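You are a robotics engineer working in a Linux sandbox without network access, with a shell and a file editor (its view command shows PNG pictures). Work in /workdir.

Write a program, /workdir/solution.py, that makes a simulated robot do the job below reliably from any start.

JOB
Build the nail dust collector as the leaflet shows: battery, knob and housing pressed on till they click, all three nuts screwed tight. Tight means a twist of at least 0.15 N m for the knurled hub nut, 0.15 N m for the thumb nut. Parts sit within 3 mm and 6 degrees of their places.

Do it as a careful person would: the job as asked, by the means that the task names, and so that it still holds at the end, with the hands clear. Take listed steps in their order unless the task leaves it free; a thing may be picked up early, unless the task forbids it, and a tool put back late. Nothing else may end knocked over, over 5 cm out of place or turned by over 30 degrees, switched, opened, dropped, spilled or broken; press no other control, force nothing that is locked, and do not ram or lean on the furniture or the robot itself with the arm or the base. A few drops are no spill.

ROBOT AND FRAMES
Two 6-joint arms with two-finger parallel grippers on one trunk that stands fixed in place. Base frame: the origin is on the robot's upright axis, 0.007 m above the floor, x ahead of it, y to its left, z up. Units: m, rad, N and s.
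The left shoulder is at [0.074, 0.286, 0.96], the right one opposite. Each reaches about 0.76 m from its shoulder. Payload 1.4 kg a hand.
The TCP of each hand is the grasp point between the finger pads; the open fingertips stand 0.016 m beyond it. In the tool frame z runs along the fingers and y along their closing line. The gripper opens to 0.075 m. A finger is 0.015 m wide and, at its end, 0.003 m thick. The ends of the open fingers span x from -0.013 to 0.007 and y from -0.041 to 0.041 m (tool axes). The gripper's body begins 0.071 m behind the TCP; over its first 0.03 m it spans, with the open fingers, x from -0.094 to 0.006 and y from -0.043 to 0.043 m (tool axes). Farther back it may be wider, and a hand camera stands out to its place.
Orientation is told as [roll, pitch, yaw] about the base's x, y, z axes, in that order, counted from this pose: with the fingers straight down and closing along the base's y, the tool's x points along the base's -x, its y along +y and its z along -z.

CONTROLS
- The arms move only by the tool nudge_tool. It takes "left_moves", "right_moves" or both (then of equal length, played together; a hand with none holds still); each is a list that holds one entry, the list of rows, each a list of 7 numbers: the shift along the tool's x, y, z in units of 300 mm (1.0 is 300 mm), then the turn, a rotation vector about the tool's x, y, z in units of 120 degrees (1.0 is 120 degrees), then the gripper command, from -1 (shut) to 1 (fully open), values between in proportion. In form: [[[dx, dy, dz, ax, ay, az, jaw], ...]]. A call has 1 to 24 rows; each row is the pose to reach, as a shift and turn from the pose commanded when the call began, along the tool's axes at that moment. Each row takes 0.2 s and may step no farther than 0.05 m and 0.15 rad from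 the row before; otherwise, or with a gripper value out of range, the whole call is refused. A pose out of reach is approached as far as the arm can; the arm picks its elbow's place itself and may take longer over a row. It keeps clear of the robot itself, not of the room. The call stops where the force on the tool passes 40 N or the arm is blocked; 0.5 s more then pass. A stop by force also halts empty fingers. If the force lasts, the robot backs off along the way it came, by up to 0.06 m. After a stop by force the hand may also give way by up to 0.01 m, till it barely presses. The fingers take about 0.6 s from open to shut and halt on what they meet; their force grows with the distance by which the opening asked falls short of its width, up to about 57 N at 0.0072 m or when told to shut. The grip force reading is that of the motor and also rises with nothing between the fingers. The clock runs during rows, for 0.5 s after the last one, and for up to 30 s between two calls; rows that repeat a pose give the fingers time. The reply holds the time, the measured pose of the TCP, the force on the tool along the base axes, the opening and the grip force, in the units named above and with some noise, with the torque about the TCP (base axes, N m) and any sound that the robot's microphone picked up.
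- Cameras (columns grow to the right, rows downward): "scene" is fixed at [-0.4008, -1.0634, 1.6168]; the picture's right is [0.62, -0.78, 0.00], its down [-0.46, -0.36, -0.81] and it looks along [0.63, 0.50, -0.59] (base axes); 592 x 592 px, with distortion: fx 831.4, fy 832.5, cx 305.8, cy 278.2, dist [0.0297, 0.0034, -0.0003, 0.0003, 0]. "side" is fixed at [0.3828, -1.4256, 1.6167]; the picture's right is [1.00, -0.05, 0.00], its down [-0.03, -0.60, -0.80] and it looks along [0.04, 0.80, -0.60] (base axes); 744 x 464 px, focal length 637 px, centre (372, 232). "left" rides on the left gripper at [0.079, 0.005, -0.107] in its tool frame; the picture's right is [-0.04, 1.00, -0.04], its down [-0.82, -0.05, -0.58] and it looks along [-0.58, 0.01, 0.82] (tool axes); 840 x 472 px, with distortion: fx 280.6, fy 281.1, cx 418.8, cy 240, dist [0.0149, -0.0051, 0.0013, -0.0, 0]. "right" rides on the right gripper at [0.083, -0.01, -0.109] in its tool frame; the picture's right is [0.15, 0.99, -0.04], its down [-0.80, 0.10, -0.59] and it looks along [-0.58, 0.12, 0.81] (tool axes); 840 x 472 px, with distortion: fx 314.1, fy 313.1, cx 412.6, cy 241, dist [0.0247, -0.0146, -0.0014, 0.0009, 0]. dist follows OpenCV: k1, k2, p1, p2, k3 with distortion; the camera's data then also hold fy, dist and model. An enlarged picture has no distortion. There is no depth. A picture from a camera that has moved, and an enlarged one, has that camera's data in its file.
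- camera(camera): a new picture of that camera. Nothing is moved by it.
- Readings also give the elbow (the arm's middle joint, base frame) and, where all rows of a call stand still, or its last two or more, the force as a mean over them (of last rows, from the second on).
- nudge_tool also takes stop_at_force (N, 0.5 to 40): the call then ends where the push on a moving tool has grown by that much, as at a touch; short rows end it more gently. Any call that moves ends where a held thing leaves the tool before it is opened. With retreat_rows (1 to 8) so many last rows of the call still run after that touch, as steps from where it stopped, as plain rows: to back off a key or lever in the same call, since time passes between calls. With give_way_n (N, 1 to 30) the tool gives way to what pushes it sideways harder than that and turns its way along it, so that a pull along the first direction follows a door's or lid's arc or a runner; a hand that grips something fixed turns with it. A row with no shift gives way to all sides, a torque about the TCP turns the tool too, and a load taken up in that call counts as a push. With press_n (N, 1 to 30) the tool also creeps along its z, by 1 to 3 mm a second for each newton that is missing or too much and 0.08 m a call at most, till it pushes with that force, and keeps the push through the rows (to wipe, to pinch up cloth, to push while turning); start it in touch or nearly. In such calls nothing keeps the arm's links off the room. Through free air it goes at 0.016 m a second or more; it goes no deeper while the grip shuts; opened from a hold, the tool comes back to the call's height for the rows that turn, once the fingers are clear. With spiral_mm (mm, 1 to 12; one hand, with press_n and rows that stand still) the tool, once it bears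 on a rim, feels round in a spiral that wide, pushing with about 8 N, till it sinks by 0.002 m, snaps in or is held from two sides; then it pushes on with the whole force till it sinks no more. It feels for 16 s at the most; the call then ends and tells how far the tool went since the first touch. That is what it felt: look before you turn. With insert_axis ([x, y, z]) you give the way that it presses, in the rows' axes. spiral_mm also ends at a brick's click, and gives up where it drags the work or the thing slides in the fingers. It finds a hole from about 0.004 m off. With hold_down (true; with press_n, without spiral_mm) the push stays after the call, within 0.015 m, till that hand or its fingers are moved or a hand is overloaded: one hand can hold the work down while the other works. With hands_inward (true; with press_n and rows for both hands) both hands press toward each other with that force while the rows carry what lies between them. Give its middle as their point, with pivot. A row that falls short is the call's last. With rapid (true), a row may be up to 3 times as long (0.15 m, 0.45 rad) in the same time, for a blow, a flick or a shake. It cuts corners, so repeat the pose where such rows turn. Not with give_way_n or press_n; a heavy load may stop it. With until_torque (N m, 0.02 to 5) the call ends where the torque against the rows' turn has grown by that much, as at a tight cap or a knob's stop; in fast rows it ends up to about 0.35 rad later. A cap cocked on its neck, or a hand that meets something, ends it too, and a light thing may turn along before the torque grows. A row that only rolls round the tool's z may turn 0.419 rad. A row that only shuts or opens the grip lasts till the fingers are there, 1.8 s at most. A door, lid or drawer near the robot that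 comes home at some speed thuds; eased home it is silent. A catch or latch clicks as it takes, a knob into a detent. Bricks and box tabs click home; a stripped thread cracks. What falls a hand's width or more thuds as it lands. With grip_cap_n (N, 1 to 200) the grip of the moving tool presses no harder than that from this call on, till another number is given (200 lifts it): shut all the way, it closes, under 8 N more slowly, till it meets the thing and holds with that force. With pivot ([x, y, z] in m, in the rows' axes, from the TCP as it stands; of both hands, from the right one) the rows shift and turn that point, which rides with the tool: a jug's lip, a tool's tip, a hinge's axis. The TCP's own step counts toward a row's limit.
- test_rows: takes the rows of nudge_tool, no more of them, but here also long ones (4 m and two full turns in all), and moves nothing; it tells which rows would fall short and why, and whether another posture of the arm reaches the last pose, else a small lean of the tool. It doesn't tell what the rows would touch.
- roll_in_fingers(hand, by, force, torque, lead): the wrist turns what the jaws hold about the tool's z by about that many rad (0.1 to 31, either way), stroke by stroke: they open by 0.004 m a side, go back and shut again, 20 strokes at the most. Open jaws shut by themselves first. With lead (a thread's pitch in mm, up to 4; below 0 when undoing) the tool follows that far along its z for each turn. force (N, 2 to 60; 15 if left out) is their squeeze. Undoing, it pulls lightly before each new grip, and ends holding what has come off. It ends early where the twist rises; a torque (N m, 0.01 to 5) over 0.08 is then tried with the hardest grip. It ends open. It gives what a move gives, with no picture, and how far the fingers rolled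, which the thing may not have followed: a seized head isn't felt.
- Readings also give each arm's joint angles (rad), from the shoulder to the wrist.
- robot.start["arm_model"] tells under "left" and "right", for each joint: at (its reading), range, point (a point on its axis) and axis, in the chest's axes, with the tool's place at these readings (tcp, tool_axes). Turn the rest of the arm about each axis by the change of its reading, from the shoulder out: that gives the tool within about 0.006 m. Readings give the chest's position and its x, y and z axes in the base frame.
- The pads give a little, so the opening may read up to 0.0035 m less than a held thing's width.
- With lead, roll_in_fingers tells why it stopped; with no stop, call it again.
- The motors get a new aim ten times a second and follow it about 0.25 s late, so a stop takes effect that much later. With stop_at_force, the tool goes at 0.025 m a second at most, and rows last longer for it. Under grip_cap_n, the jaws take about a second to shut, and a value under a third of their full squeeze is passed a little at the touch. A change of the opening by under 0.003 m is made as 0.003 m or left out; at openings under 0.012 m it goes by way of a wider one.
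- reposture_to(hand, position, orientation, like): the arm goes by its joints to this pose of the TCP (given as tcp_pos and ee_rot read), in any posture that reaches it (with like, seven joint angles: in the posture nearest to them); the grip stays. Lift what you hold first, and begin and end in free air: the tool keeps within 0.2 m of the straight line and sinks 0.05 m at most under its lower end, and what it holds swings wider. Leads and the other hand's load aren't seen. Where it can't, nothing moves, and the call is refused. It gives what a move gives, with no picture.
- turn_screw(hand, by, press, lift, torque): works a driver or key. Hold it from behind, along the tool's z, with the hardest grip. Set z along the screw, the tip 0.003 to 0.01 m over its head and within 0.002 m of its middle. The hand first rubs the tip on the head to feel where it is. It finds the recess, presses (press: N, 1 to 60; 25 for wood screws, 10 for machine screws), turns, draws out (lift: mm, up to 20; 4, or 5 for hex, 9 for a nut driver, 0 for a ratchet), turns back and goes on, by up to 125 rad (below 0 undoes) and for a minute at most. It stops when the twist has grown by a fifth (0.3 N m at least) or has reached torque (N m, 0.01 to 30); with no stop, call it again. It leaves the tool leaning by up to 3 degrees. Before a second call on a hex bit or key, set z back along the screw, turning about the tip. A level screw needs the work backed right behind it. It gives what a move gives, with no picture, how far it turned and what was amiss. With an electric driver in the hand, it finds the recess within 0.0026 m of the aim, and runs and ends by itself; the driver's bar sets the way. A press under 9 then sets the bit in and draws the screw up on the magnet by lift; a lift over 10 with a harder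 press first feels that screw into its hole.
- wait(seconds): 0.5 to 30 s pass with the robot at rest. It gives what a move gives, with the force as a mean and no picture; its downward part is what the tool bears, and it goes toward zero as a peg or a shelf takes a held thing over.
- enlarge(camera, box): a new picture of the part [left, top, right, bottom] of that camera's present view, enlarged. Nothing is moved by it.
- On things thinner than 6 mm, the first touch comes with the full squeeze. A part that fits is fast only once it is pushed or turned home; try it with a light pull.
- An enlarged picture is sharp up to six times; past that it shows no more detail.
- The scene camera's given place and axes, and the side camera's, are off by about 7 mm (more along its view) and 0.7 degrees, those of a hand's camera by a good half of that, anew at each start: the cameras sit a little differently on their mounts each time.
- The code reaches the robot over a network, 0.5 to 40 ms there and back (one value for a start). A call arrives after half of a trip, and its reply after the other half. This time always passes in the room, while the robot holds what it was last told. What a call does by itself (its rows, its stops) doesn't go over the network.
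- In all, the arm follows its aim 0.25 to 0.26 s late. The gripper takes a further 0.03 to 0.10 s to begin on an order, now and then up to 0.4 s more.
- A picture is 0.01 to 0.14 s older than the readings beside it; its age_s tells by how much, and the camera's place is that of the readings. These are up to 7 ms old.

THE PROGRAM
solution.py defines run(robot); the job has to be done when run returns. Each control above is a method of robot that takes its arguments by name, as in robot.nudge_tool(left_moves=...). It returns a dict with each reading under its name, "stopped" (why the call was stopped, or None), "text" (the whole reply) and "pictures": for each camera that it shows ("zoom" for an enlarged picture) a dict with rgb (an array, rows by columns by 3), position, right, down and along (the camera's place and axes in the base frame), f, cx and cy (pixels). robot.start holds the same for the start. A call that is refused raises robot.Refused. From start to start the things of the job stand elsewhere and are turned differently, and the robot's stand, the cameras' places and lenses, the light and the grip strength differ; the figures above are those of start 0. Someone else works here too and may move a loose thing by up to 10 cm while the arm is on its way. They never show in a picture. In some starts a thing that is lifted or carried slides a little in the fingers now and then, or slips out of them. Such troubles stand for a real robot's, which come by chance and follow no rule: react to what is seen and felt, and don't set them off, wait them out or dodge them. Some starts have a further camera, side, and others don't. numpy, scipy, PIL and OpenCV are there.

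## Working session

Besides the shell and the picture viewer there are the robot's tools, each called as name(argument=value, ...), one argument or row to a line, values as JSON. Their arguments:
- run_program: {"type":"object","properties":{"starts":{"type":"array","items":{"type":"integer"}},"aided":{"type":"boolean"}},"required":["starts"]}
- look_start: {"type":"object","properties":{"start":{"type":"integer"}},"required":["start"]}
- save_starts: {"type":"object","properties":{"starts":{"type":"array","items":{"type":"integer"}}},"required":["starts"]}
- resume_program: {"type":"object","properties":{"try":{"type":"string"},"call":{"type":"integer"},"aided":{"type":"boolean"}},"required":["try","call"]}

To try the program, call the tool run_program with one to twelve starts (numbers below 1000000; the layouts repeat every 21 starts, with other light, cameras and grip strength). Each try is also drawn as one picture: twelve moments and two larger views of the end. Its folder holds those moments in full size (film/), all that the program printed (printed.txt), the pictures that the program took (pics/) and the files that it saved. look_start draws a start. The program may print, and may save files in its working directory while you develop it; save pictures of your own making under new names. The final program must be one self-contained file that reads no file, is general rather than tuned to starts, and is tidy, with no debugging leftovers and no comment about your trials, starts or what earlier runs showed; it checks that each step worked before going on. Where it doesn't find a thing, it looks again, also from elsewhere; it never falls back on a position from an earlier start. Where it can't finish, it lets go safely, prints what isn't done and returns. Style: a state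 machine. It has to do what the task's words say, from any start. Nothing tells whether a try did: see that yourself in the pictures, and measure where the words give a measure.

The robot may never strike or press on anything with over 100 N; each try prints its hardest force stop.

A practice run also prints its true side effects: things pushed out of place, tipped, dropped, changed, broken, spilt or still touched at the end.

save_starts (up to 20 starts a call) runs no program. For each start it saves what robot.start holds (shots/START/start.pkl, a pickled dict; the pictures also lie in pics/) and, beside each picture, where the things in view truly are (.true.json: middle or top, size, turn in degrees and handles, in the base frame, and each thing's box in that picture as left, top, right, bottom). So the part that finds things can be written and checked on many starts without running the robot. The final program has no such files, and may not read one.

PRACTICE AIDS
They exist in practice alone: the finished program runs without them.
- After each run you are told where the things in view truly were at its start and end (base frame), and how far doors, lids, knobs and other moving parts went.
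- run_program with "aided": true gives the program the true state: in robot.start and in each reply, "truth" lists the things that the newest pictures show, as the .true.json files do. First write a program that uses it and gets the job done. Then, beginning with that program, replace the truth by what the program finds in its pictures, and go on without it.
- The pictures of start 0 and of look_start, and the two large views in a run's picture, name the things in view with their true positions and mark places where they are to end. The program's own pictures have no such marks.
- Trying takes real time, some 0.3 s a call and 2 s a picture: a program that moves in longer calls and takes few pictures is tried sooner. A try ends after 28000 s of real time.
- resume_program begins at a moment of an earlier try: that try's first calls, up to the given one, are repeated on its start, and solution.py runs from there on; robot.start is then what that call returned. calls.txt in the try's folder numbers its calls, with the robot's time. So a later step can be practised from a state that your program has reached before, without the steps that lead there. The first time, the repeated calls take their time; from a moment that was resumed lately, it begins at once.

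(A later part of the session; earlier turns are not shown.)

run_program(
  starts=[346,347,348,349,350,351,352,353,354,355,356,358],
  aided=true,
)

```text
start 346: the program ran to its end; ended at 1851 s after 1427 calls; force stops 0; side effects: none; picture: runs/042_start346/film.png
truly, at the start (base frame, m): collector chassis middle [0.561, -0.099, 0.769], turned -79.0 degrees; fan damper middle [0.35, 0.127, 0.761], turned 117.0 degrees; fan damper middle [0.317, 0.209, 0.761], turned 166.0 degrees; fan damper middle [0.393, 0.234, 0.761], turned -152.0 degrees; fan damper middle [0.453, 0.054, 0.761], turned -109.0 degrees; fan motor middle [0.431, -0.123, 0.77], turned 92.0 degrees; impeller middle [0.497, 0.108, 0.764], turned -131.0 degrees; pleated filter middle [0.572, -0.3, 0.768], turned 41.0 degrees; top grille middle [0.681, -0.494, 0.763], turned -7.0 degrees; battery pack middle [0.429, -0.287, 0.772], turned 20.0 degrees; speed knob middle [0.734, -0.324, 0.756], turned 129.0 degrees; knurled hub nut middle [0.451, -0.603, 0.754], turned -62.0 degrees; fan housing middle [0.506, 0.247, 0.798], turned 88.0 degrees; thumb nut middle [0.544, -0.516, 0.759], turned -85.0 degrees; thumb nut middle [0.491, -0.462, 0.762], turned -76.0 degrees; fan board middle [0.464, 0.163, 0.752], turned -75.0 degrees
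truly, at the end (base frame, m): collector chassis middle [0.46, -0.121, 0.769], turned -81.0 degrees; fan damper middle [0.487, -0.051, 0.765], turned 98.0 degrees; fan damper middle [0.424, -0.138, 0.765], turned 121.0 degrees; fan damper middle [0.499, -0.126, 0.765], turned 107.0 degrees; fan damper middle [0.413, -0.063, 0.765], turned -150.0 degrees; fan motor middle [0.456, -0.095, 0.792], turned 98.0 degrees; impeller middle [0.456, -0.094, 0.795], turned 170.0 degrees; pleated filter middle [0.456, -0.094, 0.832], turned 99.0 degrees; top grille middle [0.457, -0.095, 0.838], turned -81.0 degrees; battery pack middle [0.494, -0.181, 0.786], turned 99.0 degrees; speed knob middle [0.436, -0.189, 0.788], turned -178.0 degrees; knurled hub nut middle [0.456, -0.095, 0.81], turned -124.0 degrees; fan housing middle [0.456, -0.094, 0.802], turned 99.0 degrees; thumb nut middle [0.522, -0.083, 0.84], turned -127.0 degrees; thumb nut middle [0.39, -0.105, 0.84], turned -176.0 degrees; fan board middle [0.464, 0.163, 0.752], turned -75.0 degrees
APPROACH: no way to go on with this part
PRESS: INJECTED no click
PRESS: INJECTED no click
The dust collector is built.

start 347: the program ran to its end; ended at 550 s after 548 calls; force stops 2, the hardest at 47 N; side effects: none; picture: runs/042_start347/film.png
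truly, at the start (base frame, m): collector chassis middle [0.573, -0.085, 0.758], turned -83.0 degrees; fan damper middle [0.326, 0.274, 0.75], turned -91.0 degrees; fan damper middle [0.348, 0.212, 0.75], turned 20.0 degrees; fan damper middle [0.369, 0.07, 0.75], turned -178.0 degrees; fan damper middle [0.392, 0.309, 0.75], turned -44.0 degrees; fan motor middle [0.453, 0.075, 0.768], turned 72.0 degrees; impeller middle [0.572, 0.09, 0.753], turned -117.0 degrees; pleated filter middle [0.646, -0.285, 0.757], turned 112.0 degrees; top grille middle [0.717, -0.463, 0.753], turned -113.0 degrees; battery pack middle [0.434, -0.274, 0.761], turned -158.0 degrees; speed knob middle [0.543, -0.225, 0.752], turned 124.0 degrees; knurled hub nut middle [0.466, -0.472, 0.75], turned -4.0 degrees; fan housing middle [0.551, 0.25, 0.789], turned 30.0 degrees; thumb nut middle [0.615, -0.565, 0.743], turned -5.0 degrees; thumb nut middle [0.481, -0.328, 0.751], turned 49.0 degrees; fan board middle [0.485, 0.177, 0.74], turned -80.0 degrees
truly, at the end (base frame, m): collector chassis middle [0.484, -0.149, 0.758], turned -95.0 degrees; fan damper middle [0.444, -0.157, 0.754], turned -119.0 degrees; fan damper middle [0.53, -0.085, 0.754], turned -26.0 degrees; fan damper middle [0.451, -0.078, 0.754], turned 179.0 degrees; fan damper middle [0.522, -0.164, 0.754], turned -75.0 degrees; fan motor middle [0.55, -0.169, 0.779], turned -24.0 degrees; impeller middle [0.551, -0.168, 0.782], turned 79.0 degrees; pleated filter middle [0.645, -0.323, 0.757], turned 116.0 degrees; top grille middle [0.728, -0.496, 0.753], turned -109.0 degrees; battery pack middle [0.504, -0.218, 0.776], turned -95.0 degrees; speed knob middle [0.443, -0.212, 0.778], turned 129.0 degrees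; knurled hub nut middle [0.519, -0.232, 0.804], turned 21.0 degrees; fan housing middle [0.551, 0.25, 0.789], turned 30.0 degrees; thumb nut middle [0.615, -0.565, 0.743], turned -5.0 degrees; thumb nut middle [0.483, -0.377, 0.751], turned 53.0 degrees; fan board middle [0.485, 0.177, 0.74], turned -80.0 degrees
PRESS: no click was heard under the knob
PRESS: no click was heard under the knob
INSERT: INJECTED after thread
INSERT: the hub nut could not be lined up
CARRY: the right arm was stopped: stopped in row 9 (right hand): the force on the tool passed its limit at 42 N (the readings are from after the stop); the commanded pose is now the measured one
SET_DOWN: the right arm was stopped: stopped in row 3 (right hand): the force on the tool passed its limit at 47 N (the readings are from after the stop); the commanded pose is now the measured one
INSERT: the chassis is not where it was expected
Not done: hub nut screwed tight; housing put in place; grille used crosswise to press the housing home; filter put in place; grille put in place; thumb nut screwed tight; thumb nut screwed tight.

start 348: the program ran to its end; ended at 1445 s after 1150 calls; force stops 0; side effects: none; picture: runs/042_start348/film.png
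truly, at the start (base frame, m): collector chassis middle [0.506, -0.332, 0.764], turned -105.0 degrees; fan damper middle [0.578, 0.182, 0.748], turned 89.0 degrees; fan damper middle [0.38, -0.126, 0.756], turned 159.0 degrees; fan damper middle [0.505, 0.16, 0.748], turned 68.0 degrees; fan damper middle [0.635, -0.277, 0.748], turned 76.0 degrees; fan motor middle [0.48, -0.114, 0.774], turned -68.0 degrees; impeller middle [0.347, -0.322, 0.751], turned 152.0 degrees; pleated filter middle [0.485, -0.526, 0.763], turned -118.0 degrees; top grille middle [0.476, -0.698, 0.759], turned -53.0 degrees; battery pack middle [0.338, -0.439, 0.767], turned 86.0 degrees; speed knob middle [0.281, -0.753, 0.75], turned 86.0 degrees; knurled hub nut middle [0.302, -0.471, 0.756], turned -58.0 degrees; fan housing middle [0.561, 0.004, 0.795], turned -126.0 degrees; thumb nut middle [0.266, -0.406, 0.749], turned 59.0 degrees; thumb nut middle [0.225, -0.736, 0.749], turned -97.0 degrees; filter board middle [0.397, -0.586, 0.746], turned -108.0 degrees
truly, at the end (base frame, m): collector chassis middle [0.508, -0.332, 0.764], turned -106.0 degrees; fan damper middle [0.565, -0.278, 0.759], turned 154.0 degrees; fan motor middle [0.515, -0.305, 0.788], turned -107.0 degrees; impeller middle [0.516, -0.306, 0.791], turned 163.0 degrees; pleated filter middle [0.515, -0.305, 0.829], turned -106.0 degrees; top grille middle [0.516, -0.305, 0.836], turned 74.0 degrees; battery pack middle [0.514, -0.404, 0.782], turned -106.0 degrees; speed knob middle [0.455, -0.387, 0.784], turned 115.0 degrees; knurled hub nut middle [0.515, -0.305, 0.806], turned 48.0 degrees; fan housing middle [0.515, -0.305, 0.799], turned -106.0 degrees; thumb nut middle [0.448, -0.286, 0.838],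 turned -149.0 degrees; thumb nut middle [0.583, -0.325, 0.838], turned 167.0 degrees; filter board middle [0.397, -0.586, 0.746], turned -108.0 degrees
APPROACH: the damper is not where it was expected
APPROACH: the damper is not where it was expected
The dust collector is built.

start 349: the program ran to its end; ended at 1456 s after 1119 calls; force stops 0; side effects: none; picture: runs/042_start349/film.png
truly, at the start (base frame, m): collector chassis middle [0.508, -0.253, 0.755], turned -107.0 degrees; fan damper middle [0.368, 0.06, 0.738], turned 116.0 degrees; fan damper middle [0.342, -0.009, 0.738], turned -50.0 degrees; fan damper middle [0.35, -0.184, 0.738], turned 46.0 degrees; fan damper middle [0.35, -0.224, 0.738], turned 171.0 degrees; fan motor middle [0.491, -0.029, 0.765], turned -114.0 degrees; impeller middle [0.605, -0.054, 0.75], turned 140.0 degrees; pleated filter middle [0.465, -0.452, 0.754], turned 92.0 degrees; top grille middle [0.517, -0.614, 0.75], turned 58.0 degrees; battery pack middle [0.37, -0.449, 0.758], turned -41.0 degrees; speed knob middle [0.293, -0.494, 0.749], turned -56.0 degrees; knurled hub nut middle [0.259, -0.508, 0.739], turned -141.0 degrees; fan housing middle [0.6, 0.081, 0.787], turned 77.0 degrees; thumb nut middle [0.381, -0.251, 0.739], turned 160.0 degrees; thumb nut middle [0.313, -0.578, 0.748], turned 22.0 degrees; filter board middle [0.425, -0.535, 0.737], turned -89.0 degrees
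truly, at the end (base frame, m): collector chassis middle [0.508, -0.252, 0.755], turned -107.0 degrees; fan damper middle [0.544, -0.276, 0.75], turned 61.0 degrees; fan damper middle [0.465, -0.252, 0.75], turned -81.0 degrees; fan damper middle [0.489, -0.173, 0.75], turned 55.0 degrees; fan damper middle [0.568, -0.197, 0.75], turned 171.0 degrees; fan motor middle [0.517, -0.225, 0.78], turned -107.0 degrees; impeller middle [0.517, -0.225, 0.784], turned 111.0 degrees; pleated filter middle [0.517, -0.225, 0.823], turned 72.0 degrees; top grille middle [0.517, -0.225, 0.83], turned 72.0 degrees; battery pack middle [0.513, -0.326, 0.773], turned 73.0 degrees; speed knob middle [0.452, -0.308, 0.776], turned -27.0 degrees; knurled hub nut middle [0.517, -0.225, 0.799], turned 164.0 degrees; fan housing middle [0.516, -0.224, 0.791], turned 72.0 degrees; thumb nut middle [0.447, -0.202, 0.832], turned -174.0 degrees; thumb nut middle [0.586, -0.247, 0.832], turned -55.0 degrees; filter board middle [0.425, -0.535, 0.737], turned -89.0 degrees
The dust collector is built.

start 350: the program ran to its end; ended at 1784 s after 1393 calls; force stops 0; side effects: none; picture: runs/042_start350/film.png
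truly, at the start (base frame, m): collector chassis middle [0.577, -0.194, 0.769], turned -98.0 degrees; fan damper middle [0.539, 0.193, 0.76], turned -123.0 degrees; fan damper middle [0.479, 0.087, 0.76], turned -177.0 degrees; fan damper middle [0.409, 0.131, 0.753], turned 85.0 degrees; fan damper middle [0.433, 0.107, 0.76], turned -92.0 degrees; fan motor middle [0.454, -0.084, 0.776], turned -17.0 degrees; impeller middle [0.655, -0.006, 0.763], turned -130.0 degrees; pleated filter middle [0.616, -0.442, 0.767], turned -18.0 degrees; top grille middle [0.582, -0.598, 0.763], turned 54.0 degrees; battery pack middle [0.42, -0.322, 0.772], turned -143.0 degrees; speed knob middle [0.431, -0.2, 0.755], turned -107.0 degrees; knurled hub nut middle [0.457, -0.496, 0.76], turned 73.0 degrees; fan housing middle [0.678, 0.133, 0.8], turned -90.0 degrees; thumb nut middle [0.326, -0.537, 0.753], turned -4.0 degrees; thumb nut middle [0.362, -0.635, 0.753], turned 34.0 degrees; fan board middle [0.561, 0.081, 0.75], turned -96.0 degrees
truly, at the end (base frame, m): collector chassis middle [0.578, -0.193, 0.769], turned -99.0 degrees; fan damper middle [0.616, -0.212, 0.764], turned 130.0 degrees; fan damper middle [0.548, -0.119, 0.764], turned 168.0 degrees; fan damper middle [0.535, -0.199, 0.764], turned 154.0 degrees; fan damper middle [0.628, -0.131, 0.764], turned -90.0 degrees; fan motor middle [0.581, -0.165, 0.794], turned -9.0 degrees; impeller middle [0.582, -0.165, 0.797], turned -130.0 degrees; pleated filter middle [0.582, -0.166, 0.836], turned 82.0 degrees; top grille middle [0.583, -0.166, 0.843], turned 82.0 degrees; battery pack middle [0.593, -0.265, 0.787], turned -98.0 degrees; speed knob middle [0.531, -0.256, 0.789], turned -95.0 degrees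; knurled hub nut middle [0.581, -0.165, 0.813], turned -46.0 degrees; fan housing middle [0.582, -0.165, 0.805], turned -98.0 degrees; thumb nut middle [0.511, -0.155, 0.845], turned -99.0 degrees; thumb nut middle [0.653, -0.175, 0.845], turned -75.0 degrees; filter board middle [0.507, -0.466, 0.75], turned -96.0 degrees
SET_DOWN: the battery has turned between the fingers
PRESS: INJECTED no click
PRESS: INJECTED no click
The dust collector is built.

start 351: the program ran to its end; ended at 1309 s after 1029 calls; force stops 0; side effects: none; picture: runs/042_start351/film.png
truly, at the start (base frame, m): collector chassis middle [0.5, 0.011, 0.755], turned -85.0 degrees; fan damper middle [0.268, 0.322, 0.74], turned -145.0 degrees; fan damper middle [0.293, 0.259, 0.74], turned 142.0 degrees; fan damper middle [0.37, 0.279, 0.747], turned 82.0 degrees; fan damper middle [0.335, -0.076, 0.74], turned 82.0 degrees; fan motor middle [0.333, 0.158, 0.765], turned 108.0 degrees; impeller middle [0.519, 0.174, 0.751], turned -44.0 degrees; pleated filter middle [0.521, -0.176, 0.754], turned 35.0 degrees; top grille middle [0.583, -0.322, 0.751], turned -163.0 degrees; battery pack middle [0.379, -0.02, 0.751], turned -165.0 degrees; speed knob middle [0.338, -0.251, 0.742], turned -120.0 degrees; knurled hub nut middle [0.362, -0.45, 0.74], turned 9.0 degrees; fan housing middle [0.509, 0.329, 0.785], turned -77.0 degrees; thumb nut middle [0.379, -0.321, 0.748], turned -85.0 degrees; thumb nut middle [0.332, -0.204, 0.74], turned 41.0 degrees; fan board middle [0.45, 0.275, 0.738], turned -90.0 degrees
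truly, at the end (base frame, m): collector chassis middle [0.503, 0.012, 0.755], turned -87.0 degrees; fan damper middle [0.542, 0.002, 0.751], turned 131.0 degrees; fan damper middle [0.465, -0.002, 0.751], turned -143.0 degrees; fan damper middle [0.537, 0.08, 0.751], turned 72.0 degrees; fan damper middle [0.46, 0.075, 0.751], turned 86.0 degrees; fan motor middle [0.501, 0.038, 0.779], turned 93.0 degrees; impeller middle [0.501, 0.038, 0.783], turned -58.0 degrees; pleated filter middle [0.501, 0.039, 0.82], turned 92.0 degrees; top grille middle [0.502, 0.038, 0.826], turned -88.0 degrees; battery pack middle [0.532, -0.052, 0.773], turned 94.0 degrees; speed knob middle [0.472, -0.056, 0.775], turned -87.0 degrees; knurled hub nut middle [0.501, 0.038, 0.797], turned -36.0 degrees; fan housing middle [0.501, 0.039, 0.79], turned -88.0 degrees; thumb nut middle [0.433, 0.036, 0.828], turned -89.0 degrees; thumb nut middle [0.57, 0.042, 0.828], turned -84.0 degrees; fan board middle [0.45, 0.275, 0.738], turned -90.0 degrees
GRASP: the hand did not get to the damper
GRASP: the hand did not get to the damper
INSERT: INJECTED after thread
INSERT: INJECTED after thread
INSERT: INJECTED after thread
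The dust collector is built.

start 352: the program ran to its end; ended at 1577 s after 1175 calls; force stops 0; side effects: none; picture: runs/042_start352/film.png
truly, at the start (base frame, m): collector chassis middle [0.495, -0.274, 0.76], turned -93.0 degrees; fan damper middle [0.585, -0.06, 0.751], turned 137.0 degrees; fan damper middle [0.436, 0.129, 0.751], turned -133.0 degrees; fan damper middle [0.551, 0.2, 0.743], turned -61.0 degrees; fan damper middle [0.623, -0.252, 0.743], turned -112.0 degrees; fan motor middle [0.348, -0.293, 0.761], turned -6.0 degrees; impeller middle [0.369, -0.147, 0.747], turned -97.0 degrees; pleated filter middle [0.486, -0.479, 0.759], turned 96.0 degrees; top grille middle [0.491, -0.643, 0.755], turned -12.0 degrees; battery pack middle [0.396, -0.458, 0.763], turned 155.0 degrees; speed knob middle [0.596, -0.529, 0.746], turned -9.0 degrees; knurled hub nut middle [0.27, -0.67, 0.744], turned 34.0 degrees; fan housing middle [0.627, 0.037, 0.79], turned -128.0 degrees; thumb nut middle [0.273, -0.516, 0.744], turned 28.0 degrees; thumb nut middle [0.38, -0.585, 0.752], turned 145.0 degrees; fan board middle [0.542, -0.003, 0.742], turned -98.0 degrees
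truly, at the end (base frame, m): collector chassis middle [0.497, -0.274, 0.76], turned -93.0 degrees; fan damper middle [0.539, -0.209, 0.755], turned 96.0 degrees; fan damper middle [0.46, -0.205, 0.755], turned -102.0 degrees; fan motor middle [0.498, -0.247, 0.784], turned -3.0 degrees; impeller middle [0.498, -0.247, 0.787], turned -110.0 degrees; pleated filter middle [0.498, -0.247, 0.825], turned 87.0 degrees; top grille middle [0.498, -0.247, 0.832], turned 87.0 degrees; battery pack middle [0.519, -0.343, 0.777], turned -93.0 degrees; speed knob middle [0.458, -0.34, 0.78], turned 7.0 degrees; knurled hub nut middle [0.498, -0.247, 0.802], turned -114.0 degrees; fan housing middle [0.498, -0.247, 0.794], turned -93.0 degrees; thumb nut middle [0.428, -0.243, 0.833], turned 56.0 degrees; thumb nut middle [0.568, -0.25, 0.833], turned 152.0 degrees; filter board middle [0.428, -0.559, 0.742], turned -90.0 degrees
The dust collector is built.

start 353: the program ran to its end; ended at 1645 s after 1305 calls; force stops 0; side effects: none; picture: runs/042_start353/film.png
truly, at the start (base frame, m): collector chassis middle [0.528, -0.163, 0.766], turned -99.0 degrees; fan damper middle [0.54, 0.29, 0.751], turned 127.0 degrees; fan damper middle [0.386, -0.092, 0.751], turned -157.0 degrees; fan damper middle [0.496, 0.32, 0.751], turned -36.0 degrees; fan damper middle [0.385, 0.301, 0.751], turned -152.0 degrees; fan motor middle [0.42, 0.17, 0.775], turned -121.0 degrees; impeller middle [0.626, 0.011, 0.762], turned 117.0 degrees; pleated filter middle [0.566, -0.361, 0.765], turned -77.0 degrees; top grille middle [0.622, -0.549, 0.762], turned 5.0 degrees; battery pack middle [0.416, -0.429, 0.769], turned 95.0 degrees; speed knob middle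 [0.367, -0.186, 0.753], turned -93.0 degrees; knurled hub nut middle [0.409, -0.135, 0.751], turned 151.0 degrees; fan housing middle [0.63, 0.157, 0.796], turned 102.0 degrees; thumb nut middle [0.353, -0.64, 0.752], turned -115.0 degrees; thumb nut middle [0.564, -0.654, 0.752], turned -88.0 degrees; fan board middle [0.532, 0.106, 0.749], turned -95.0 degrees
truly, at the end (base frame, m): collector chassis middle [0.528, -0.161, 0.766], turned -100.0 degrees; fan damper middle [0.576, -0.104, 0.762], turned 78.0 degrees; fan damper middle [0.501, -0.092, 0.762], turned -145.0 degrees; fan damper middle [0.564, -0.179, 0.762], turned -116.0 degrees; fan damper middle [0.489, -0.166, 0.762], turned 177.0 degrees; fan motor middle [0.533, -0.135, 0.79], turned 170.0 degrees; impeller middle [0.533, -0.135, 0.793], turned 107.0 degrees; pleated filter middle [0.532, -0.135, 0.829], turned -100.0 degrees; top grille middle [0.532, -0.135, 0.836], turned 80.0 degrees; battery pack middle [0.542, -0.229, 0.783], turned 80.0 degrees; speed knob middle [0.484, -0.219, 0.786], turned -106.0 degrees; knurled hub nut middle [0.533, -0.135, 0.807], turned -170.0 degrees; fan housing middle [0.533, -0.135, 0.8], turned 80.0 degrees; thumb nut middle [0.466, -0.124, 0.837], turned -33.0 degrees; thumb nut middle [0.599, -0.147, 0.837], turned -7.0 degrees; filter board middle [0.499, -0.443, 0.749], turned -86.0 degrees
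APPROACH: the knob is not where it was expected
APPROACH: the knob is not where it was expected
APPROACH: the knob is not where it was expected
UNCOVER: no knob is in sight and in reach
CARRY: the left arm was stopped: stopped in row 12 (left hand): the held thing left the tool; the commanded pose is now the measured one
The dust collector is built.

start 354: the program ran to its end; ended at 1560 s after 1193 calls; force stops 0; side effects: none; picture: runs/042_start354/film.png
truly, at the start (base frame, m): collector chassis middle [0.609, -0.088, 0.755], turned -97.0 degrees; fan damper middle [0.473, 0.191, 0.747], turned 14.0 degrees; fan damper middle [0.404, 0.092, 0.739], turned 74.0 degrees; fan damper middle [0.443, 0.241, 0.747], turned 7.0 degrees; fan damper middle [0.396, 0.013, 0.739], turned 68.0 degrees; fan motor middle [0.515, 0.099, 0.765], turned -44.0 degrees; impeller middle [0.66, 0.083, 0.751], turned -138.0 degrees; pleated filter middle [0.638, -0.293, 0.755], turned 82.0 degrees; top grille middle [0.638, -0.457, 0.751], turned -46.0 degrees; battery pack middle [0.415, -0.275, 0.756], turned 180.0 degrees; speed knob middle [0.433, -0.119, 0.742], turned -177.0 degrees; knurled hub nut middle [0.51, -0.241, 0.748], turned -156.0 degrees; fan housing middle [0.566, 0.243, 0.785], turned 102.0 degrees; thumb nut middle [0.471, -0.274, 0.748], turned -176.0 degrees; thumb nut middle [0.435, -0.552, 0.74], turned -125.0 degrees; fan board middle [0.546, 0.182, 0.738], turned -81.0 degrees
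truly, at the end (base frame, m): collector chassis middle [0.499, -0.092, 0.755], turned -88.0 degrees; fan damper middle [0.461, -0.105, 0.751], turned -64.0 degrees; fan damper middle [0.535, -0.026, 0.751], turned 100.0 degrees; fan damper middle [0.539, -0.103, 0.751], turned -26.0 degrees; fan damper middle [0.459, -0.029, 0.751], turned 74.0 degrees; fan motor middle [0.498, -0.066, 0.779], turned -89.0 degrees; impeller middle [0.498, -0.066, 0.782], turned -150.0 degrees; pleated filter middle [0.498, -0.066, 0.819], turned 92.0 degrees; top grille middle [0.499, -0.065, 0.826], turned 92.0 degrees; battery pack middle [0.527, -0.157, 0.773], turned -88.0 degrees; speed knob middle [0.467, -0.159, 0.775], turned -158.0 degrees; knurled hub nut middle [0.498, -0.066, 0.796], turned -140.0 degrees; fan housing middle [0.498, -0.066, 0.789], turned 92.0 degrees; thumb nut middle [0.567, -0.064, 0.827], turned 41.0 degrees; thumb nut middle [0.43, -0.068, 0.827], turned -122.0 degrees; fan board middle [0.546, 0.182, 0.738], turned -81.0 degrees
The dust collector is built.

start 355: the program ran to its end; ended at 1650 s after 1277 calls; force stops 0; side effects: none; picture: runs/042_start355/film.png
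truly, at the start (base frame, m): collector chassis middle [0.507, -0.207, 0.752], turned -93.0 degrees; fan damper middle [0.34, 0.068, 0.744], turned -16.0 degrees; fan damper middle [0.362, 0.105, 0.744], turned 15.0 degrees; fan damper middle [0.644, -0.12, 0.736], turned 107.0 degrees; fan damper middle [0.52, 0.247, 0.736], turned -138.0 degrees; fan motor middle [0.374, -0.274, 0.753], turned -179.0 degrees; impeller middle [0.566, -0.024, 0.747], turned 89.0 degrees; pleated filter middle [0.575, -0.395, 0.751], turned 169.0 degrees; top grille middle [0.626, -0.546, 0.747], turned -172.0 degrees; battery pack middle [0.39, -0.432, 0.755], turned 84.0 degrees; speed knob middle [0.323, -0.447, 0.739], turned -74.0 degrees; knurled hub nut middle [0.338, -0.609, 0.737], turned 118.0 degrees; fan housing middle [0.532, 0.109, 0.781], turned -176.0 degrees; thumb nut middle [0.659, -0.265, 0.737], turned -177.0 degrees; thumb nut middle [0.486, -0.693, 0.737], turned 93.0 degrees; filter board middle [0.505, -0.473, 0.735], turned -88.0 degrees
truly, at the end (base frame, m): collector chassis middle [0.507, -0.204, 0.752], turned -94.0 degrees; fan damper middle [0.549, -0.142, 0.747], turned -60.0 degrees; fan damper middle [0.468, -0.212, 0.747], turned 16.0 degrees; fan damper middle [0.474, -0.137, 0.747], turned 140.0 degrees; fan damper middle [0.543, -0.218, 0.747], turned 27.0 degrees; fan motor middle [0.508, -0.178, 0.775], turned 175.0 degrees; impeller middle [0.509, -0.178, 0.778], turned 84.0 degrees; pleated filter middle [0.508, -0.178, 0.814], turned -95.0 degrees; top grille middle [0.509, -0.177, 0.821], turned -95.0 degrees; battery pack middle [0.526, -0.269, 0.769], turned -94.0 degrees; speed knob middle [0.468, -0.265, 0.771], turned -73.0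 degrees; knurled hub nut middle [0.508, -0.178, 0.792], turned 15.0 degrees; fan housing middle [0.509, -0.177, 0.785], turned 85.0 degrees; thumb nut middle [0.575, -0.183, 0.822], turned 3.0 degrees; thumb nut middle [0.442, -0.172, 0.822], turned -11.0 degrees; filter board middle [0.505, -0.473, 0.735], turned -88.0 degrees
CARRY: the right arm was stopped: stopped in row 4 (right hand): the held thing left the tool; the commanded pose is now the measured one
APPROACH: the damper is not where it was expected
CARRY: the right arm was stopped: stopped in row 8 (right hand): the held thing left the tool; the commanded pose is now the measured one
INSERT: the damper has turned between the fingers
CARRY: the right arm was stopped: stopped in row 8 (right hand): the held thing left the tool; the commanded pose is now the measured one
CARRY: the right arm was stopped: stopped in row 18 (right hand): the held thing left the tool; the commanded pose is now the measured one
The dust collector is built.

start 356: the program ran to its end; ended at 1689 s after 1290 calls; force stops 0; side effects: none; picture: runs/042_start356/film.png
truly, at the start (base frame, m): collector chassis middle [0.535, -0.209, 0.764], turned -85.0 degrees; fan damper middle [0.538, 0.107, 0.755], turned -119.0 degrees; fan damper middle [0.469, 0.153, 0.755], turned 83.0 degrees; fan damper middle [0.58, 0.251, 0.747], turned -54.0 degrees; fan damper middle [0.431, -0.101, 0.747], turned 143.0 degrees; fan motor middle [0.518, -0.005, 0.774], turned -30.0 degrees; impeller middle [0.665, -0.008, 0.759], turned -63.0 degrees; pleated filter middle [0.448, -0.392, 0.763], turned 12.0 degrees; top grille middle [0.493, -0.554, 0.759], turned 21.0 degrees; battery pack middle [0.337,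 -0.339, 0.767], turned 158.0 degrees; speed knob middle [0.385, -0.185, 0.75], turned -105.0 degrees; knurled hub nut middle [0.315, -0.561, 0.756], turned 81.0 degrees; fan housing middle [0.718, 0.104, 0.795], turned -95.0 degrees; thumb nut middle [0.278, -0.471, 0.748], turned -5.0 degrees; thumb nut middle [0.36, -0.519, 0.756], turned -96.0 degrees; filter board middle [0.462, -0.482, 0.746], turned -95.0 degrees
truly, at the end (base frame, m): collector chassis middle [0.537, -0.208, 0.764], turned -86.0 degrees; fan damper middle [0.573, -0.137, 0.759], turned -138.0 degrees; fan damper middle [0.497, -0.223, 0.759], turned 48.0 degrees; fan damper middle [0.578, -0.217, 0.759], turned -80.0 degrees; fan damper middle [0.492, -0.142, 0.759], turned 146.0 degrees; fan motor middle [0.535, -0.18, 0.788], turned -87.0 degrees; impeller middle [0.535, -0.18, 0.792], turned -72.0 degrees; pleated filter middle [0.535, -0.18, 0.83], turned 94.0 degrees; top grille middle [0.536, -0.179, 0.837], turned -86.0 degrees; battery pack middle [0.568, -0.274, 0.782], turned -86.0 degrees; speed knob middle [0.506, -0.279, 0.784], turned -101.0 degrees; knurled hub nut middle [0.535, -0.18, 0.807], turned 47.0 degrees; fan housing middle [0.535, -0.18, 0.799], turned -86.0 degrees; thumb nut middle [0.464, -0.185, 0.839], turned -41.0 degrees; thumb nut middle [0.606, -0.174, 0.839], turned -144.0 degrees; filter board middle [0.462, -0.482, 0.746], turned -95.0 degrees
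SET_DOWN: the battery has turned between the fingers
SET_DOWN: the housing is not where it was expected
GRASP: the right arm was stopped: stopped in row 3 (right hand): the held thing left the tool; the commanded pose is now the measured one
The dust collector is built.

start 358: the program ran to its end; ended at 1413 s after 1151 calls; force stops 0; side effects: none; picture: runs/042_start358/film.png
truly, at the start (base frame, m): collector chassis middle [0.595, -0.165, 0.769], turned -85.0 degrees; fan damper middle [0.39, 0.033, 0.762], turned 138.0 degrees; fan damper middle [0.34, 0.22, 0.754], turned -130.0 degrees; fan damper middle [0.469, 0.363, 0.754], turned 167.0 degrees; fan damper middle [0.405, 0.273, 0.754], turned -132.0 degrees; fan motor middle [0.452, -0.219, 0.771], turned -13.0 degrees; impeller middle [0.483, 0.04, 0.765], turned 70.0 degrees; pleated filter middle [0.671, -0.353, 0.769], turned 91.0 degrees; top grille middle [0.677, -0.501, 0.765], turned 12.0 degrees; battery pack middle [0.415, -0.33, 0.77], turned -173.0 degrees; speed knob middle [0.424, -0.111, 0.756], turned -150.0 degrees; knurled hub nut middle [0.504, -0.584, 0.762], turned -157.0 degrees; fan housing middle [0.567, 0.185, 0.8], turned -80.0 degrees; thumb nut middle [0.593, -0.627, 0.755], turned 60.0 degrees; thumb nut middle [0.459, -0.5, 0.763], turned -103.0 degrees; fan board middle [0.534, 0.112, 0.752], turned -84.0 degrees
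truly, at the end (base frame, m): collector chassis middle [0.506, -0.182, 0.769], turned -89.0 degrees; fan damper middle [0.467, -0.118, 0.765], turned 83.0 degrees; fan damper middle [0.543, -0.116, 0.765], turned 175.0 degrees; fan damper middle [0.545, -0.193, 0.765], turned 91.0 degrees; fan damper middle [0.469, -0.195, 0.765], turned -111.0 degrees; fan motor middle [0.506, -0.155, 0.793], turned 1.0 degrees; impeller middle [0.506, -0.156, 0.796], turned 44.0 degrees; pleated filter middle [0.506, -0.155, 0.833], turned 91.0 degrees; top grille middle [0.507, -0.155, 0.839], turned 91.0 degrees; battery pack middle [0.533, -0.246, 0.788], turned -89.0 degrees; speed knob middle [0.474, -0.248, 0.789], turned 152.0 degrees; knurled hub nut middle [0.506, -0.155, 0.81], turned 134.0 degrees; fan housing middle [0.506, -0.155, 0.803], turned -89.0 degrees; thumb nut middle [0.574, -0.154, 0.841], turned -40.0 degrees; thumb nut middle [0.438, -0.157, 0.841], turned 149.0 degrees; fan board middle [0.534, 0.112, 0.752], turned -84.0 degrees
The dust collector is built.
```

```bash
cd /workdir && grep -n "SETBACK" runs/042_start347/my.txt | cut -c1-150; n=$(grep -n "INJECTED" runs/042_start347/my.txt | head -1 | cut -d: -f1); sed -n "$((n-45)),$((n+40))p" runs/042_start347/my.txt | grep -v "sight r chassis\|sight r impeller" | cut -c1-190
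```

```text
215:[127 p65 117s] SETBACK press no click was heard under the knob
293:[165 p82 146s] SETBACK press no click was heard under the knob
881:[478 p207 480s] SETBACK insert INJECTED after thread
954:[502 p219 501s] SETBACK insert the hub nut could not be lined up
963:[506 p219 508s] SETBACK carry the right arm was stopped: stopped in row 9 (right hand): the force on the tool passed its limit at 42 N (the readin
975:[512 p220 515s] SETBACK set_down the right arm was stopped: stopped in row 3 (right hand): the force on the tool passed its limit at 47 N (the rea
1008:[535 p232 532s] SETBACK insert the chassis is not where it was expected
[464 p200 469s]     held hub nut ok 0.71/0.77 err [ 6.2 -0.2 -2.6] tilt 0/2
[464 p200 469s]    fit [ 0.7  1.6 30.7 -2.9 -3.1 -0. ] lag [-2.3  1.  -0.7] F [-4.7 -2.5 -1.3]
[465 p200 470s]      mv r 4 F [0.0, 0.6, 0.7] M [-0.02, -0.02, -0.01] w 19.2 57.3 z 0.8298
[466 p201 470s]     sight r motor ok 0.78 sh 0.34 su 0 [-0.4 -0.5 -0.2  0.5 -1.1 -1.4] err [ 6.6  0.2 -1.8] tilt 0/0
[466 p201 470s]     sight r hub nut NO 0.70 sh 0.70 su 0 [0. 0. 0. 0. 0. 0.] err [ 6.7 -0.5 -1.6] tilt 0/2
[466 p201 470s]     held hub nut ok 0.69/0.77 err [ 6.7 -0.5 -1.6] tilt 0/2
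[466 p201 470s]    fit [-1.1  0.3 14.8 -4.4 -3.3 -0. ] lag [-1.2  0.6 -1.6] F [0.  0.6 0.7]
[467 p201 472s]      mv r 3 F [-2.0, -1.0, 0.1] M [0.0, -0.03, -0.02] w 19.2 57.1 z 0.829
[468 p202 472s]     sight r motor ok 0.80 sh 0.35 su 0 [ 0.  -0.3 -0.1  0.6 -0.  -0.2] err [ 6.8  0.2 -1.9] tilt 0/0
[468 p202 472s]     held hub nut ok 0.70/0.77 err [ 7.  -0.5 -2.4] tilt 0/2
[468 p202 472s]    fit [-0.1  0.3 14.  -3.4  2.4  0. ] lag [-1.5  0.4 -1.4] F [-2.  -1.   0.1]
[469 p202 473s]      mv r 4 F [2.9, 1.5, 0.3] M [0.0, -0.02, 0.01] w 19.2 56.8 z 0.8252
[470 p203 473s]     sight r motor ok 0.79 sh 0.35 su 1 [-0.3 -0.5 -0.2  0.5 -1.3 -1.3] err [ 7.   0.2 -1.9] tilt 0/0
[470 p203 473s]     held hub nut ok 0.85/0.77 err [ 6.3 -0.6 -1.7] tilt 0/2
[470 p203 473s]    fit [-0.9 -0.7  9.7  0.4  3.5  0. ] lag [-1.   1.3 -0.3] F [2.9 1.5 0.3]
[471 p203 475s]      mv r 4 F [2.0, 1.4, 0.2] M [-0.04, -0.01, 0.01] w 19.2 57.2 z 0.8231
[472 p204 475s]     sight r motor ok 0.76 sh 0.36 su 1 [ 0.8 -0.2 -0.1  0.2  1.8  0.4] err [ 7.   0.1 -1.9] tilt 0/0
[472 p204 475s]     held hub nut ok 0.85/0.77 err [ 6.5 -0.8 -1.6] tilt 0/2
[472 p204 475s]    fit [-0.4 -0.6  7.9  2.2  1.3 -0. ] lag [-0.4  1.9 -1.2] F [2.  1.4 0.2]
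[473 p204 477s]      mv r 4 F [-2.0, -1.0, 0.5] M [-0.04, 0.08, -0.01] w 19.2 56.5 z 0.8217
[474 p205 477s]     sight r motor ok 0.76 sh 0.37 su 2 [-0.1 -0.4 -0.2 -0.1 -1.1  2. ] err [ 6.8 -0.2 -2.9] tilt 0/1
[474 p205 477s]     held hub nut ok 0.85/0.77 err [ 6.4 -0.9 -2.7] tilt 0/1
[474 p205 477s]    fit [-0.5 -0.6  6.8 -0.5  3.   0. ] lag [-0.3  2.4 -3. ] F [-2.  -1.   0.5]
[475 p205 478s]      mv r 4 F [-2.4, -0.7, 4.0] M [-0.01, -0.06, 0.0] w 19.2 56.5 z 0.8205
[476 p206 478s]     sight r motor ok 0.77 sh 0.35 su 1 [ 0.7  0.   0.1 -0.2  2.2 -0.4] err [ 6.7 -0.4 -2. ] tilt 0/0
[476 p206 478s]     held hub nut ok 0.83/0.77 err [ 6.8 -0.4 -2.5] tilt 0/0
[476 p206 478s]    fit [-0.1  0.1  6.   0.9 -4.7 -0. ] lag [ 0.3  1.9 -4.6] F [-2.4 -0.7  4. ]
[477 p206 480s]      mv r 4 F [1.4, 1.1, 12.0] M [-0.01, 0.07, 0.03] w 19.2 57.0 z 0.82
[478 p207 480s]     sight r motor ok 0.77 sh 0.35 su 0 [0.5 0.1 0.3 0.6 1.6 0.9] err [ 6.8 -0.3 -2. ] tilt 0/0
[478 p207 480s]     held hub nut ok 0.83/0.77 err [ 6.7 -0.5 -2.1] tilt 0/0
[478 p207 480s]    fit [-0.2 -0.1  6.4  1.4 -5.  -0. ] lag [ 0.7  1.8 -7. ] F [ 1.4  1.1 12. ]
[478 p207 480s] SETBACK insert INJECTED after thread
[478 p207 480s] STATE recover hub nut
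[479 p207 482s]      mv r 0 F [1.0, 1.2, 10.4] M [0.02, 0.0, -0.01] w 19.2 57.1 z 0.82
[480 p207 483s]      mv r 3 F [2.0, 1.9, 1.6] M [-0.09, 0.11, 0.02] w 19.2 56.9 z 0.8216
[481 p207 484s]      mv r 5 F [-4.3, -2.6, -1.4] M [0.01, -0.02, 0.01] w 19.2 56.5 z 0.8554
[481 p207 484s] STATE choose hub nut scale 0.990 cpu 55 real 921
[481 p207 484s] STATE carry hub nut hub nut right cost 0.9 seat r 0.47 tilt 8 w 19
[482 p207 486s]      mv r 4 F [0.0, -0.1, -0.8] M [-0.04, 0.01, 0.05] w 19.2 57.8 z 0.8454
[482 p207 486s] STATE insert hub nut
[483 p208 486s]     sight r motor NO 0.16 sh 0.32 su 3 [0. 0. 0. 0. 0. 0.] err [  6.9  -0.3 -26.1] tilt 0/0
[483 p208 486s]     held hub nut ok 0.82/0.77 err [ 0.6 -6.9 -7.8] tilt 2/0
[483 p208 486s]    fit [ -7.5  -7.5  24.4 -20.6  24.4   0.2] lag [-0.1  0.8 -2.1] F [ 0.  -0.1 -0.8]
[484 p208 487s]      mv r 4 F [-1.1, 0.0, -0.6] M [-0.02, 0.03, 0.02] w 19.2 57.3 z 0.8424
[485 p209 487s]     sight r motor NO 0.22 sh 0.34 su 3 [0. 0. 0. 0. 0. 0.] err [ -0.   -4.4 -22.7] tilt 0/1
[485 p209 487s]     held hub nut ok 0.82/0.77 err [ 2.3 -3.2 -7.2] tilt 0/1
[486 p210 487s]     sight r motor ok 0.44 sh 0.34 su 13 [-8.2 -0.3 -2.4 -3.6 -6.1 -1.1] err [  5.7  -1.5 -22.7] tilt 0/1
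[486 p210 487s]     held hub nut ok 0.85/0.77 err [  4.3  -1.3 -14.4] tilt 1/1
[486 p210 487s]    fit [-4.3 -4.  15.2 10.9 -8.1 -0. ] lag [ 0.6  1.9 -1.5] F [-1.1  0.  -0.6]
[487 p210 490s]      mv r 3 F [-2.1, -1.4, -2.2] M [0.02, 0.0, -0.02] w 19.2 56.8 z 0.8412
[488 p211 490s]     sight r motor ok 0.41 sh 0.17 su 27 [ -9.2   0.7  -0.3   1.4 -12.5  11.9] err [  6.6   1.8 -21.9] tilt 0/1
[488 p211 490s]     held hub nut ok 0.82/0.77 err [  3.5   0.5 -12.1] tilt 1/1
[488 p211 490s]    fit [-4.7 -4.  16.7  9.4  4.4  0. ] lag [ 0.1  0.9 -1.6] F [-2.1 -1.4 -2.2]
[489 p211 491s]      mv r 3 F [-1.7, -1.1, -1.6] M [0.03, 0.04, 0.01] w 19.2 56.8 z 0.8397
[490 p212 491s]     sight r motor ok 0.45 sh 0.21 su 26 [ -6.9  -0.6  -0.6  -0.9 -14.5  -3.1] err [  5.4   0.8 -20.2] tilt 0/1
[490 p212 491s]     held hub nut ok 0.82/0.77 err [  1.9  -0.8 -11.6] tilt 0/1
[490 p212 491s]    fit [-4.  -2.9 15.4 -0.6  4.3  0. ] lag [ 0.2  0.4 -1. ] F [-1.7 -1.1 -1.6]
[491 p212 492s]      mv r 3 F [-2.9, -1.3, -1.5] M [-0.01, -0.01, 0.01] w 19.2 56.8 z 0.8419
[492 p213 492s]     sight r motor NO 0.22 sh 0.33 su 2 [0. 0. 0. 0. 0. 0.] err [  1.8  -0.8 -23.5] tilt 0/1
[492 p213 492s]     held hub nut ok 0.81/0.77 err [ -1.1  -2.2 -11. ] tilt 1/1
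```

```bash
cd /workdir && sed -n "125,345p" runs/042_start347/my.txt | grep -v "sight r chassis" | grep "STATE\|fit\|SETB\|CALL" | cut -c1-170
```

```text
[82 p44 82s] STATE choose knob scale 0.989 cpu 19 real 166
[82 p44 82s] STATE approach knob knob right cost 0.5 seat r 0.50 tilt 6 w 22
[86 p46 86s] STATE grasp knob
[92 p48 91s] STATE carry knob knob right cost 0.1 seat r 0.50 tilt 6 w 20
[93 p48 93s] STATE insert knob
[94 p49 93s]    fit [  3.    0.1  28.6 -14.6  16.5   0.1] lag [-0.5  1.5  1.6] F [ 1.4  0.4 -0.1]
[96 p50 95s]    fit [ 0.4  0.9 14.8 -0.1  2.6  0. ] lag [-0.6  0.7 -0. ] F [ 1.6  1.  -0.3]
[98 p51 96s]    fit [ 0.2  0.9 12.8  1.2 -0.5 -0. ] lag [-0.4  0.3 -0.9] F [0.6 0.  0.4]
[100 p52 98s]    fit [ 0.   0.7 10.1  1.3 -0.6 -0. ] lag [-0.5  0.3 -1.1] F [ 0.1  0.4 -0.4]
[102 p53 99s]    fit [ 0.   0.6  7.2  1.5 -2.3 -0. ] lag [-0.6 -0.  -1.1] F [-0.2  0.5  0.8]
[104 p54 101s]    fit [ 0.6  0.1  4.   2.4 -4.6 -0. ] lag [-1.3  0.1 -0.9] F [0.9 0.9 0.3]
[106 p55 102s]    fit [ 0.6  0.2  0.1  3.3 -8.  -0. ] lag [-1.4 -0.2 -0. ] F [ 1.7  1.3 -0.9]
[106 p55 102s] STATE press knob
[108 p56 104s]    fit [ 0.9  0.5 -0.6  1.2 -4.4 -0. ] lag [-1.2 -0.9 -1.5] F [-1.1 -1.   3.5]
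[110 p57 105s]    fit [ 0.8  0.3 -0.6  0.7  1.4  0. ] lag [-1.2  0.1 -3.8] F [-0.8 -0.5  7.6]
[112 p58 106s]    fit [ 1.   0.5 -1.   0.6  2.   0. ] lag [-1.1  0.  -5.6] F [-1.3  0.9 11.5]
[114 p59 108s]    fit [ 0.9  0.6 -1.8  1.   2.2  0. ] lag [-1.  -0.1 -7.2] F [ 0.8  1.2 14.2]
[116 p60 109s]    fit [ 1.   0.6 -2.   1.9  2.   0. ] lag [-0.9  0.2 -9.3] F [ 1.4  0.  17.7]
[118 p61 110s]    fit [ 1.1  0.8 -2.1  0.6  0.3  0. ] lag [ -0.2  -1.2 -11.1] F [-1.3 -1.3 22.7]
[120 p62 112s]    fit [ 1.2  0.8 -2.3  1.4  1.4  0. ] lag [ -0.2  -0.6 -13. ] F [-2.7 -0.8 25.8]
[122 p63 113s]    fit [ 1.4  1.2 -3.2  2.9  1.4 -0. ] lag [  1.6  -0.1 -13.6] F [-1.6 -1.4 29.3]
[124 p64 114s]    fit [ 1.9  1.7 -3.9  3.3  2.9 -0. ] lag [  2.1   0.1 -14.3] F [-1.8 -0.9 30. ]
[126 p65 116s]    fit [ 2.3  2.  -4.4  5.5 -0.5 -0. ] lag [  3.6   0.3 -15.3] F [-1.1 -0.4 31.1]
[127 p65 117s] SETBACK press no click was heard under the knob
[127 p65 117s] STATE recover knob
[130 p65 121s] STATE choose knob scale 0.989 cpu 23 real 248
[130 p65 121s] STATE carry knob knob right cost 0.1 seat r 0.41 tilt 8 w 20
[131 p65 122s] STATE insert knob
[132 p66 122s]    fit [-4.7 -1.1 25.  -4.  13.9  0. ] lag [1.6 0.5 0. ] F [ 2.7  1.3 -1.3]
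[134 p67 124s]    fit [ 1.2  0.7 13.7 -2.3  0.4  0. ] lag [ 0.6 -0.3 -0.7] F [-1.8  0.2  0.1]
[136 p68 125s]    fit [ 0.2  0.3 12.3 -2.3  0.5  0. ] lag [ 0.9 -0.2  0. ] F [ 0.8 -0.2  0.3]
[138 p69 127s]    fit [ 0.8 -0.5 10.2  2.3 -6.  -0. ] lag [ 0.   0.2 -0.8] F [ 0.8  1.4 -0.8]
[140 p70 128s]    fit [-0.  -0.7  8.4  2.2 -5.4 -0. ] lag [ 1.   0.5 -1.9] F [ 0.5 -0.9  0.2]
[142 p71 130s]    fit [0.7 0.1 4.3 0.9 1.8 0. ] lag [ 0.2 -0.1 -0.9] F [ 0.8  0.2 -0.3]
[144 p72 131s]    fit [0.7 0.2 2.4 1.9 1.9 0. ] lag [-0.3  0.1 -1.8] F [-0.7 -0.2 -0.5]
[146 p73 133s]    fit [ 0.7  0.2 -0.3  3.  -1.  -0. ] lag [-0.5  0.1 -1.7] F [-0.1 -0.6  2.9]
[146 p73 133s] STATE press knob
[148 p74 134s]    fit [ 0.7  0.3 -0.6  3.4 -1.2 -0. ] lag [-0.4  0.  -3.7] F [0.2 0.3 4.7]
[150 p75 135s]    fit [ 0.9  0.5 -0.9  3.6 -1.4 -0. ] lag [-0.3 -0.2 -5.6] F [ 1.7  0.7 10.6]
[152 p76 137s]    fit [ 1.   0.6 -1.8  2.6 -1.4 -0. ] lag [-0.  -0.6 -6.9] F [-1.9 -0.2 11.7]
[154 p77 138s]    fit [ 1.   0.7 -1.9  2.9 -1.4 -0. ] lag [ 0.2 -0.7 -9.1] F [-1.2 -1.  14.7]
[156 p78 139s]    fit [ 1.1  0.7 -2.1  3.8 -1.2 -0. ] lag [  0.2  -0.1 -11. ] F [-0.4 -0.2 19.6]
[158 p79 140s]    fit [ 1.1  0.7 -2.1  3.8 -1.5 -0. ] lag [  0.4  -0.2 -13.2] F [-0.6 -0.1 23.8]
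[160 p80 142s]    fit [ 1.2  0.8 -2.4 -2.3  6.2  0. ] lag [  1.5  -0.2 -14.6] F [-1.5 -1.  29.3]
[162 p81 143s]    fit [ 1.5  1.1 -3.   1.8 -1.4 -0. ] lag [  3.    0.3 -15.3] F [-0.4 -0.3 30.1]
[164 p82 144s]    fit [ 1.7  1.5 -3.7  3.2  0.6 -0. ] lag [  3.8   0.9 -16. ] F [-0.3 -1.  31.2]
[165 p82 146s] SETBACK press no click was heard under the knob
[165 p82 146s] STATE recover knob
[167 p82 149s]    CALL nudge_tool | None {'heard': 'snap'}
[167 p82 149s] STATE release knob
[171 p83 152s]    fit [-0.1 -0.1 -0.1  0.2  6.2  0. ] lag [0.2 0.1 0.4] F [ 1.6 -0.3 -0.7]
[171 p83 152s] STATE check knob
[171 p83 152s] STATE choose battery scale 0.989 cpu 26 real 317
[171 p83 152s] STATE approach battery battery right cost 8.5 [ 504.  -408.6] r 0.38 tilt 41 w 45
[175 p85 158s] STATE grasp battery
[181 p87 165s] STATE carry battery battery right cost 6.6 [ 504.  -408.6] r 0.38 tilt 41 w 45
[183 p87 171s] STATE set_down battery
[193 p89 180s] STATE choose battery scale 0.990 cpu 30 real 363
[193 p89 180s] STATE approach battery battery right cost 0.3 seat r 0.46 tilt 7 w 34
[197 p91 186s] STATE grasp battery
```

```bash
cd /workdir && export OMP_NUM_THREADS=1; ./lg 042_347 146 171 "mv|held|sight r knob|CALL" | cut -c1-150; python tools/show.py 042_start347 3 560 73 78 82 55 60 65
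```

```text
146 p73  held knob ok 0.88/0.91 err [6.7 2. -0.6] tilt 0/1 
147 p73  mv r 3 F [0.2 0.3 4.7] w 20.4 56.6 z 0.7865 
148 p74  held knob ok 0.87/0.91 err [6.7 2.1 -1.] tilt 0/1 
149 p74  mv r 3 F [1.7 0.7 10.6] w 20.4 56.7 z 0.786 
150 p75  held knob ok 0.87/0.91 err [6.9 2.3 -1.4] tilt 0/1 
151 p75  mv r 3 F [-1.9 -0.2 11.7] w 20.4 56.6 z 0.7847 
152 p76  held knob ok 0.88/0.91 err [7. 2.6 -1.3] tilt 0/1 
153 p76  mv r 3 F [-1.2 -1.0 14.7] w 20.4 56.8 z 0.7843 
154 p77  held knob ok 0.88/0.91 err [7. 2.7 -1.5] tilt 0/1 
155 p77  mv r 3 F [-0.4 -0.2 19.6] w 20.4 57.1 z 0.7839 
156 p78  held knob ok 0.87/0.91 err [7.2 2.6 -1.7] tilt 0/1 
157 p78  mv r 3 F [-0.6 -0.1 23.8] w 20.4 57.6 z 0.7835 
158 p79  held knob ok 0.87/0.91 err [7.3 2.7 -1.8] tilt 0/1 
159 p79  mv r 3 F [-1.5 -1.0 29.3] w 20.4 57.6 z 0.7823 
160 p80  held knob ok 0.91/0.91 err [7.2 3. -2.2] tilt 0/0 
161 p80  mv r 3 F [-0.4 -0.3 30.1] w 20.4 57.0 z 0.7806 
162 p81  held knob ok 0.92/0.91 err [7. 3. -3.2] tilt 0/1 
163 p81  mv r 3 F [-0.3 -1.0 31.2] w 20.4 56.8 z 0.7788 
164 p82  held knob ok 0.92/0.91 err [6.8 3.1 -4.1] tilt 0/1 
165 p82  mv r 4 F [0.0 -0.3 10.4] w 20.4 56.6 z 0.7847 
166 p82  mv r 0 F [-0.5 -1.9 9.6] w 20.4 56.8 z 0.7847 
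167 p82  mv r 3 F [-1.8 -0.7 -2.7] w 20.4 57.3 z 0.7866 
167 p82  CALL nudge_tool | None {'heard': 'snap'} 
168 p82  mv r 3 F [1.2 0.9 1.3] w 30.2 0.0 z 0.7863 
169 p82  mv r 4 F [0.4 -0.1 -0.4] w 30.2 0.0 z 0.8116 
170 p82  mv r 1 F [1.6 -0.3 -0.7] w 30.2 0.1 z 0.8115 
171 p83  sight r knob ok 0.78 sh 0.89 su 1 [0.3 -0.1 0.1 -3.6 5.9 1.4] err [5. 1.4 -0.5] tilt 0/0 
```

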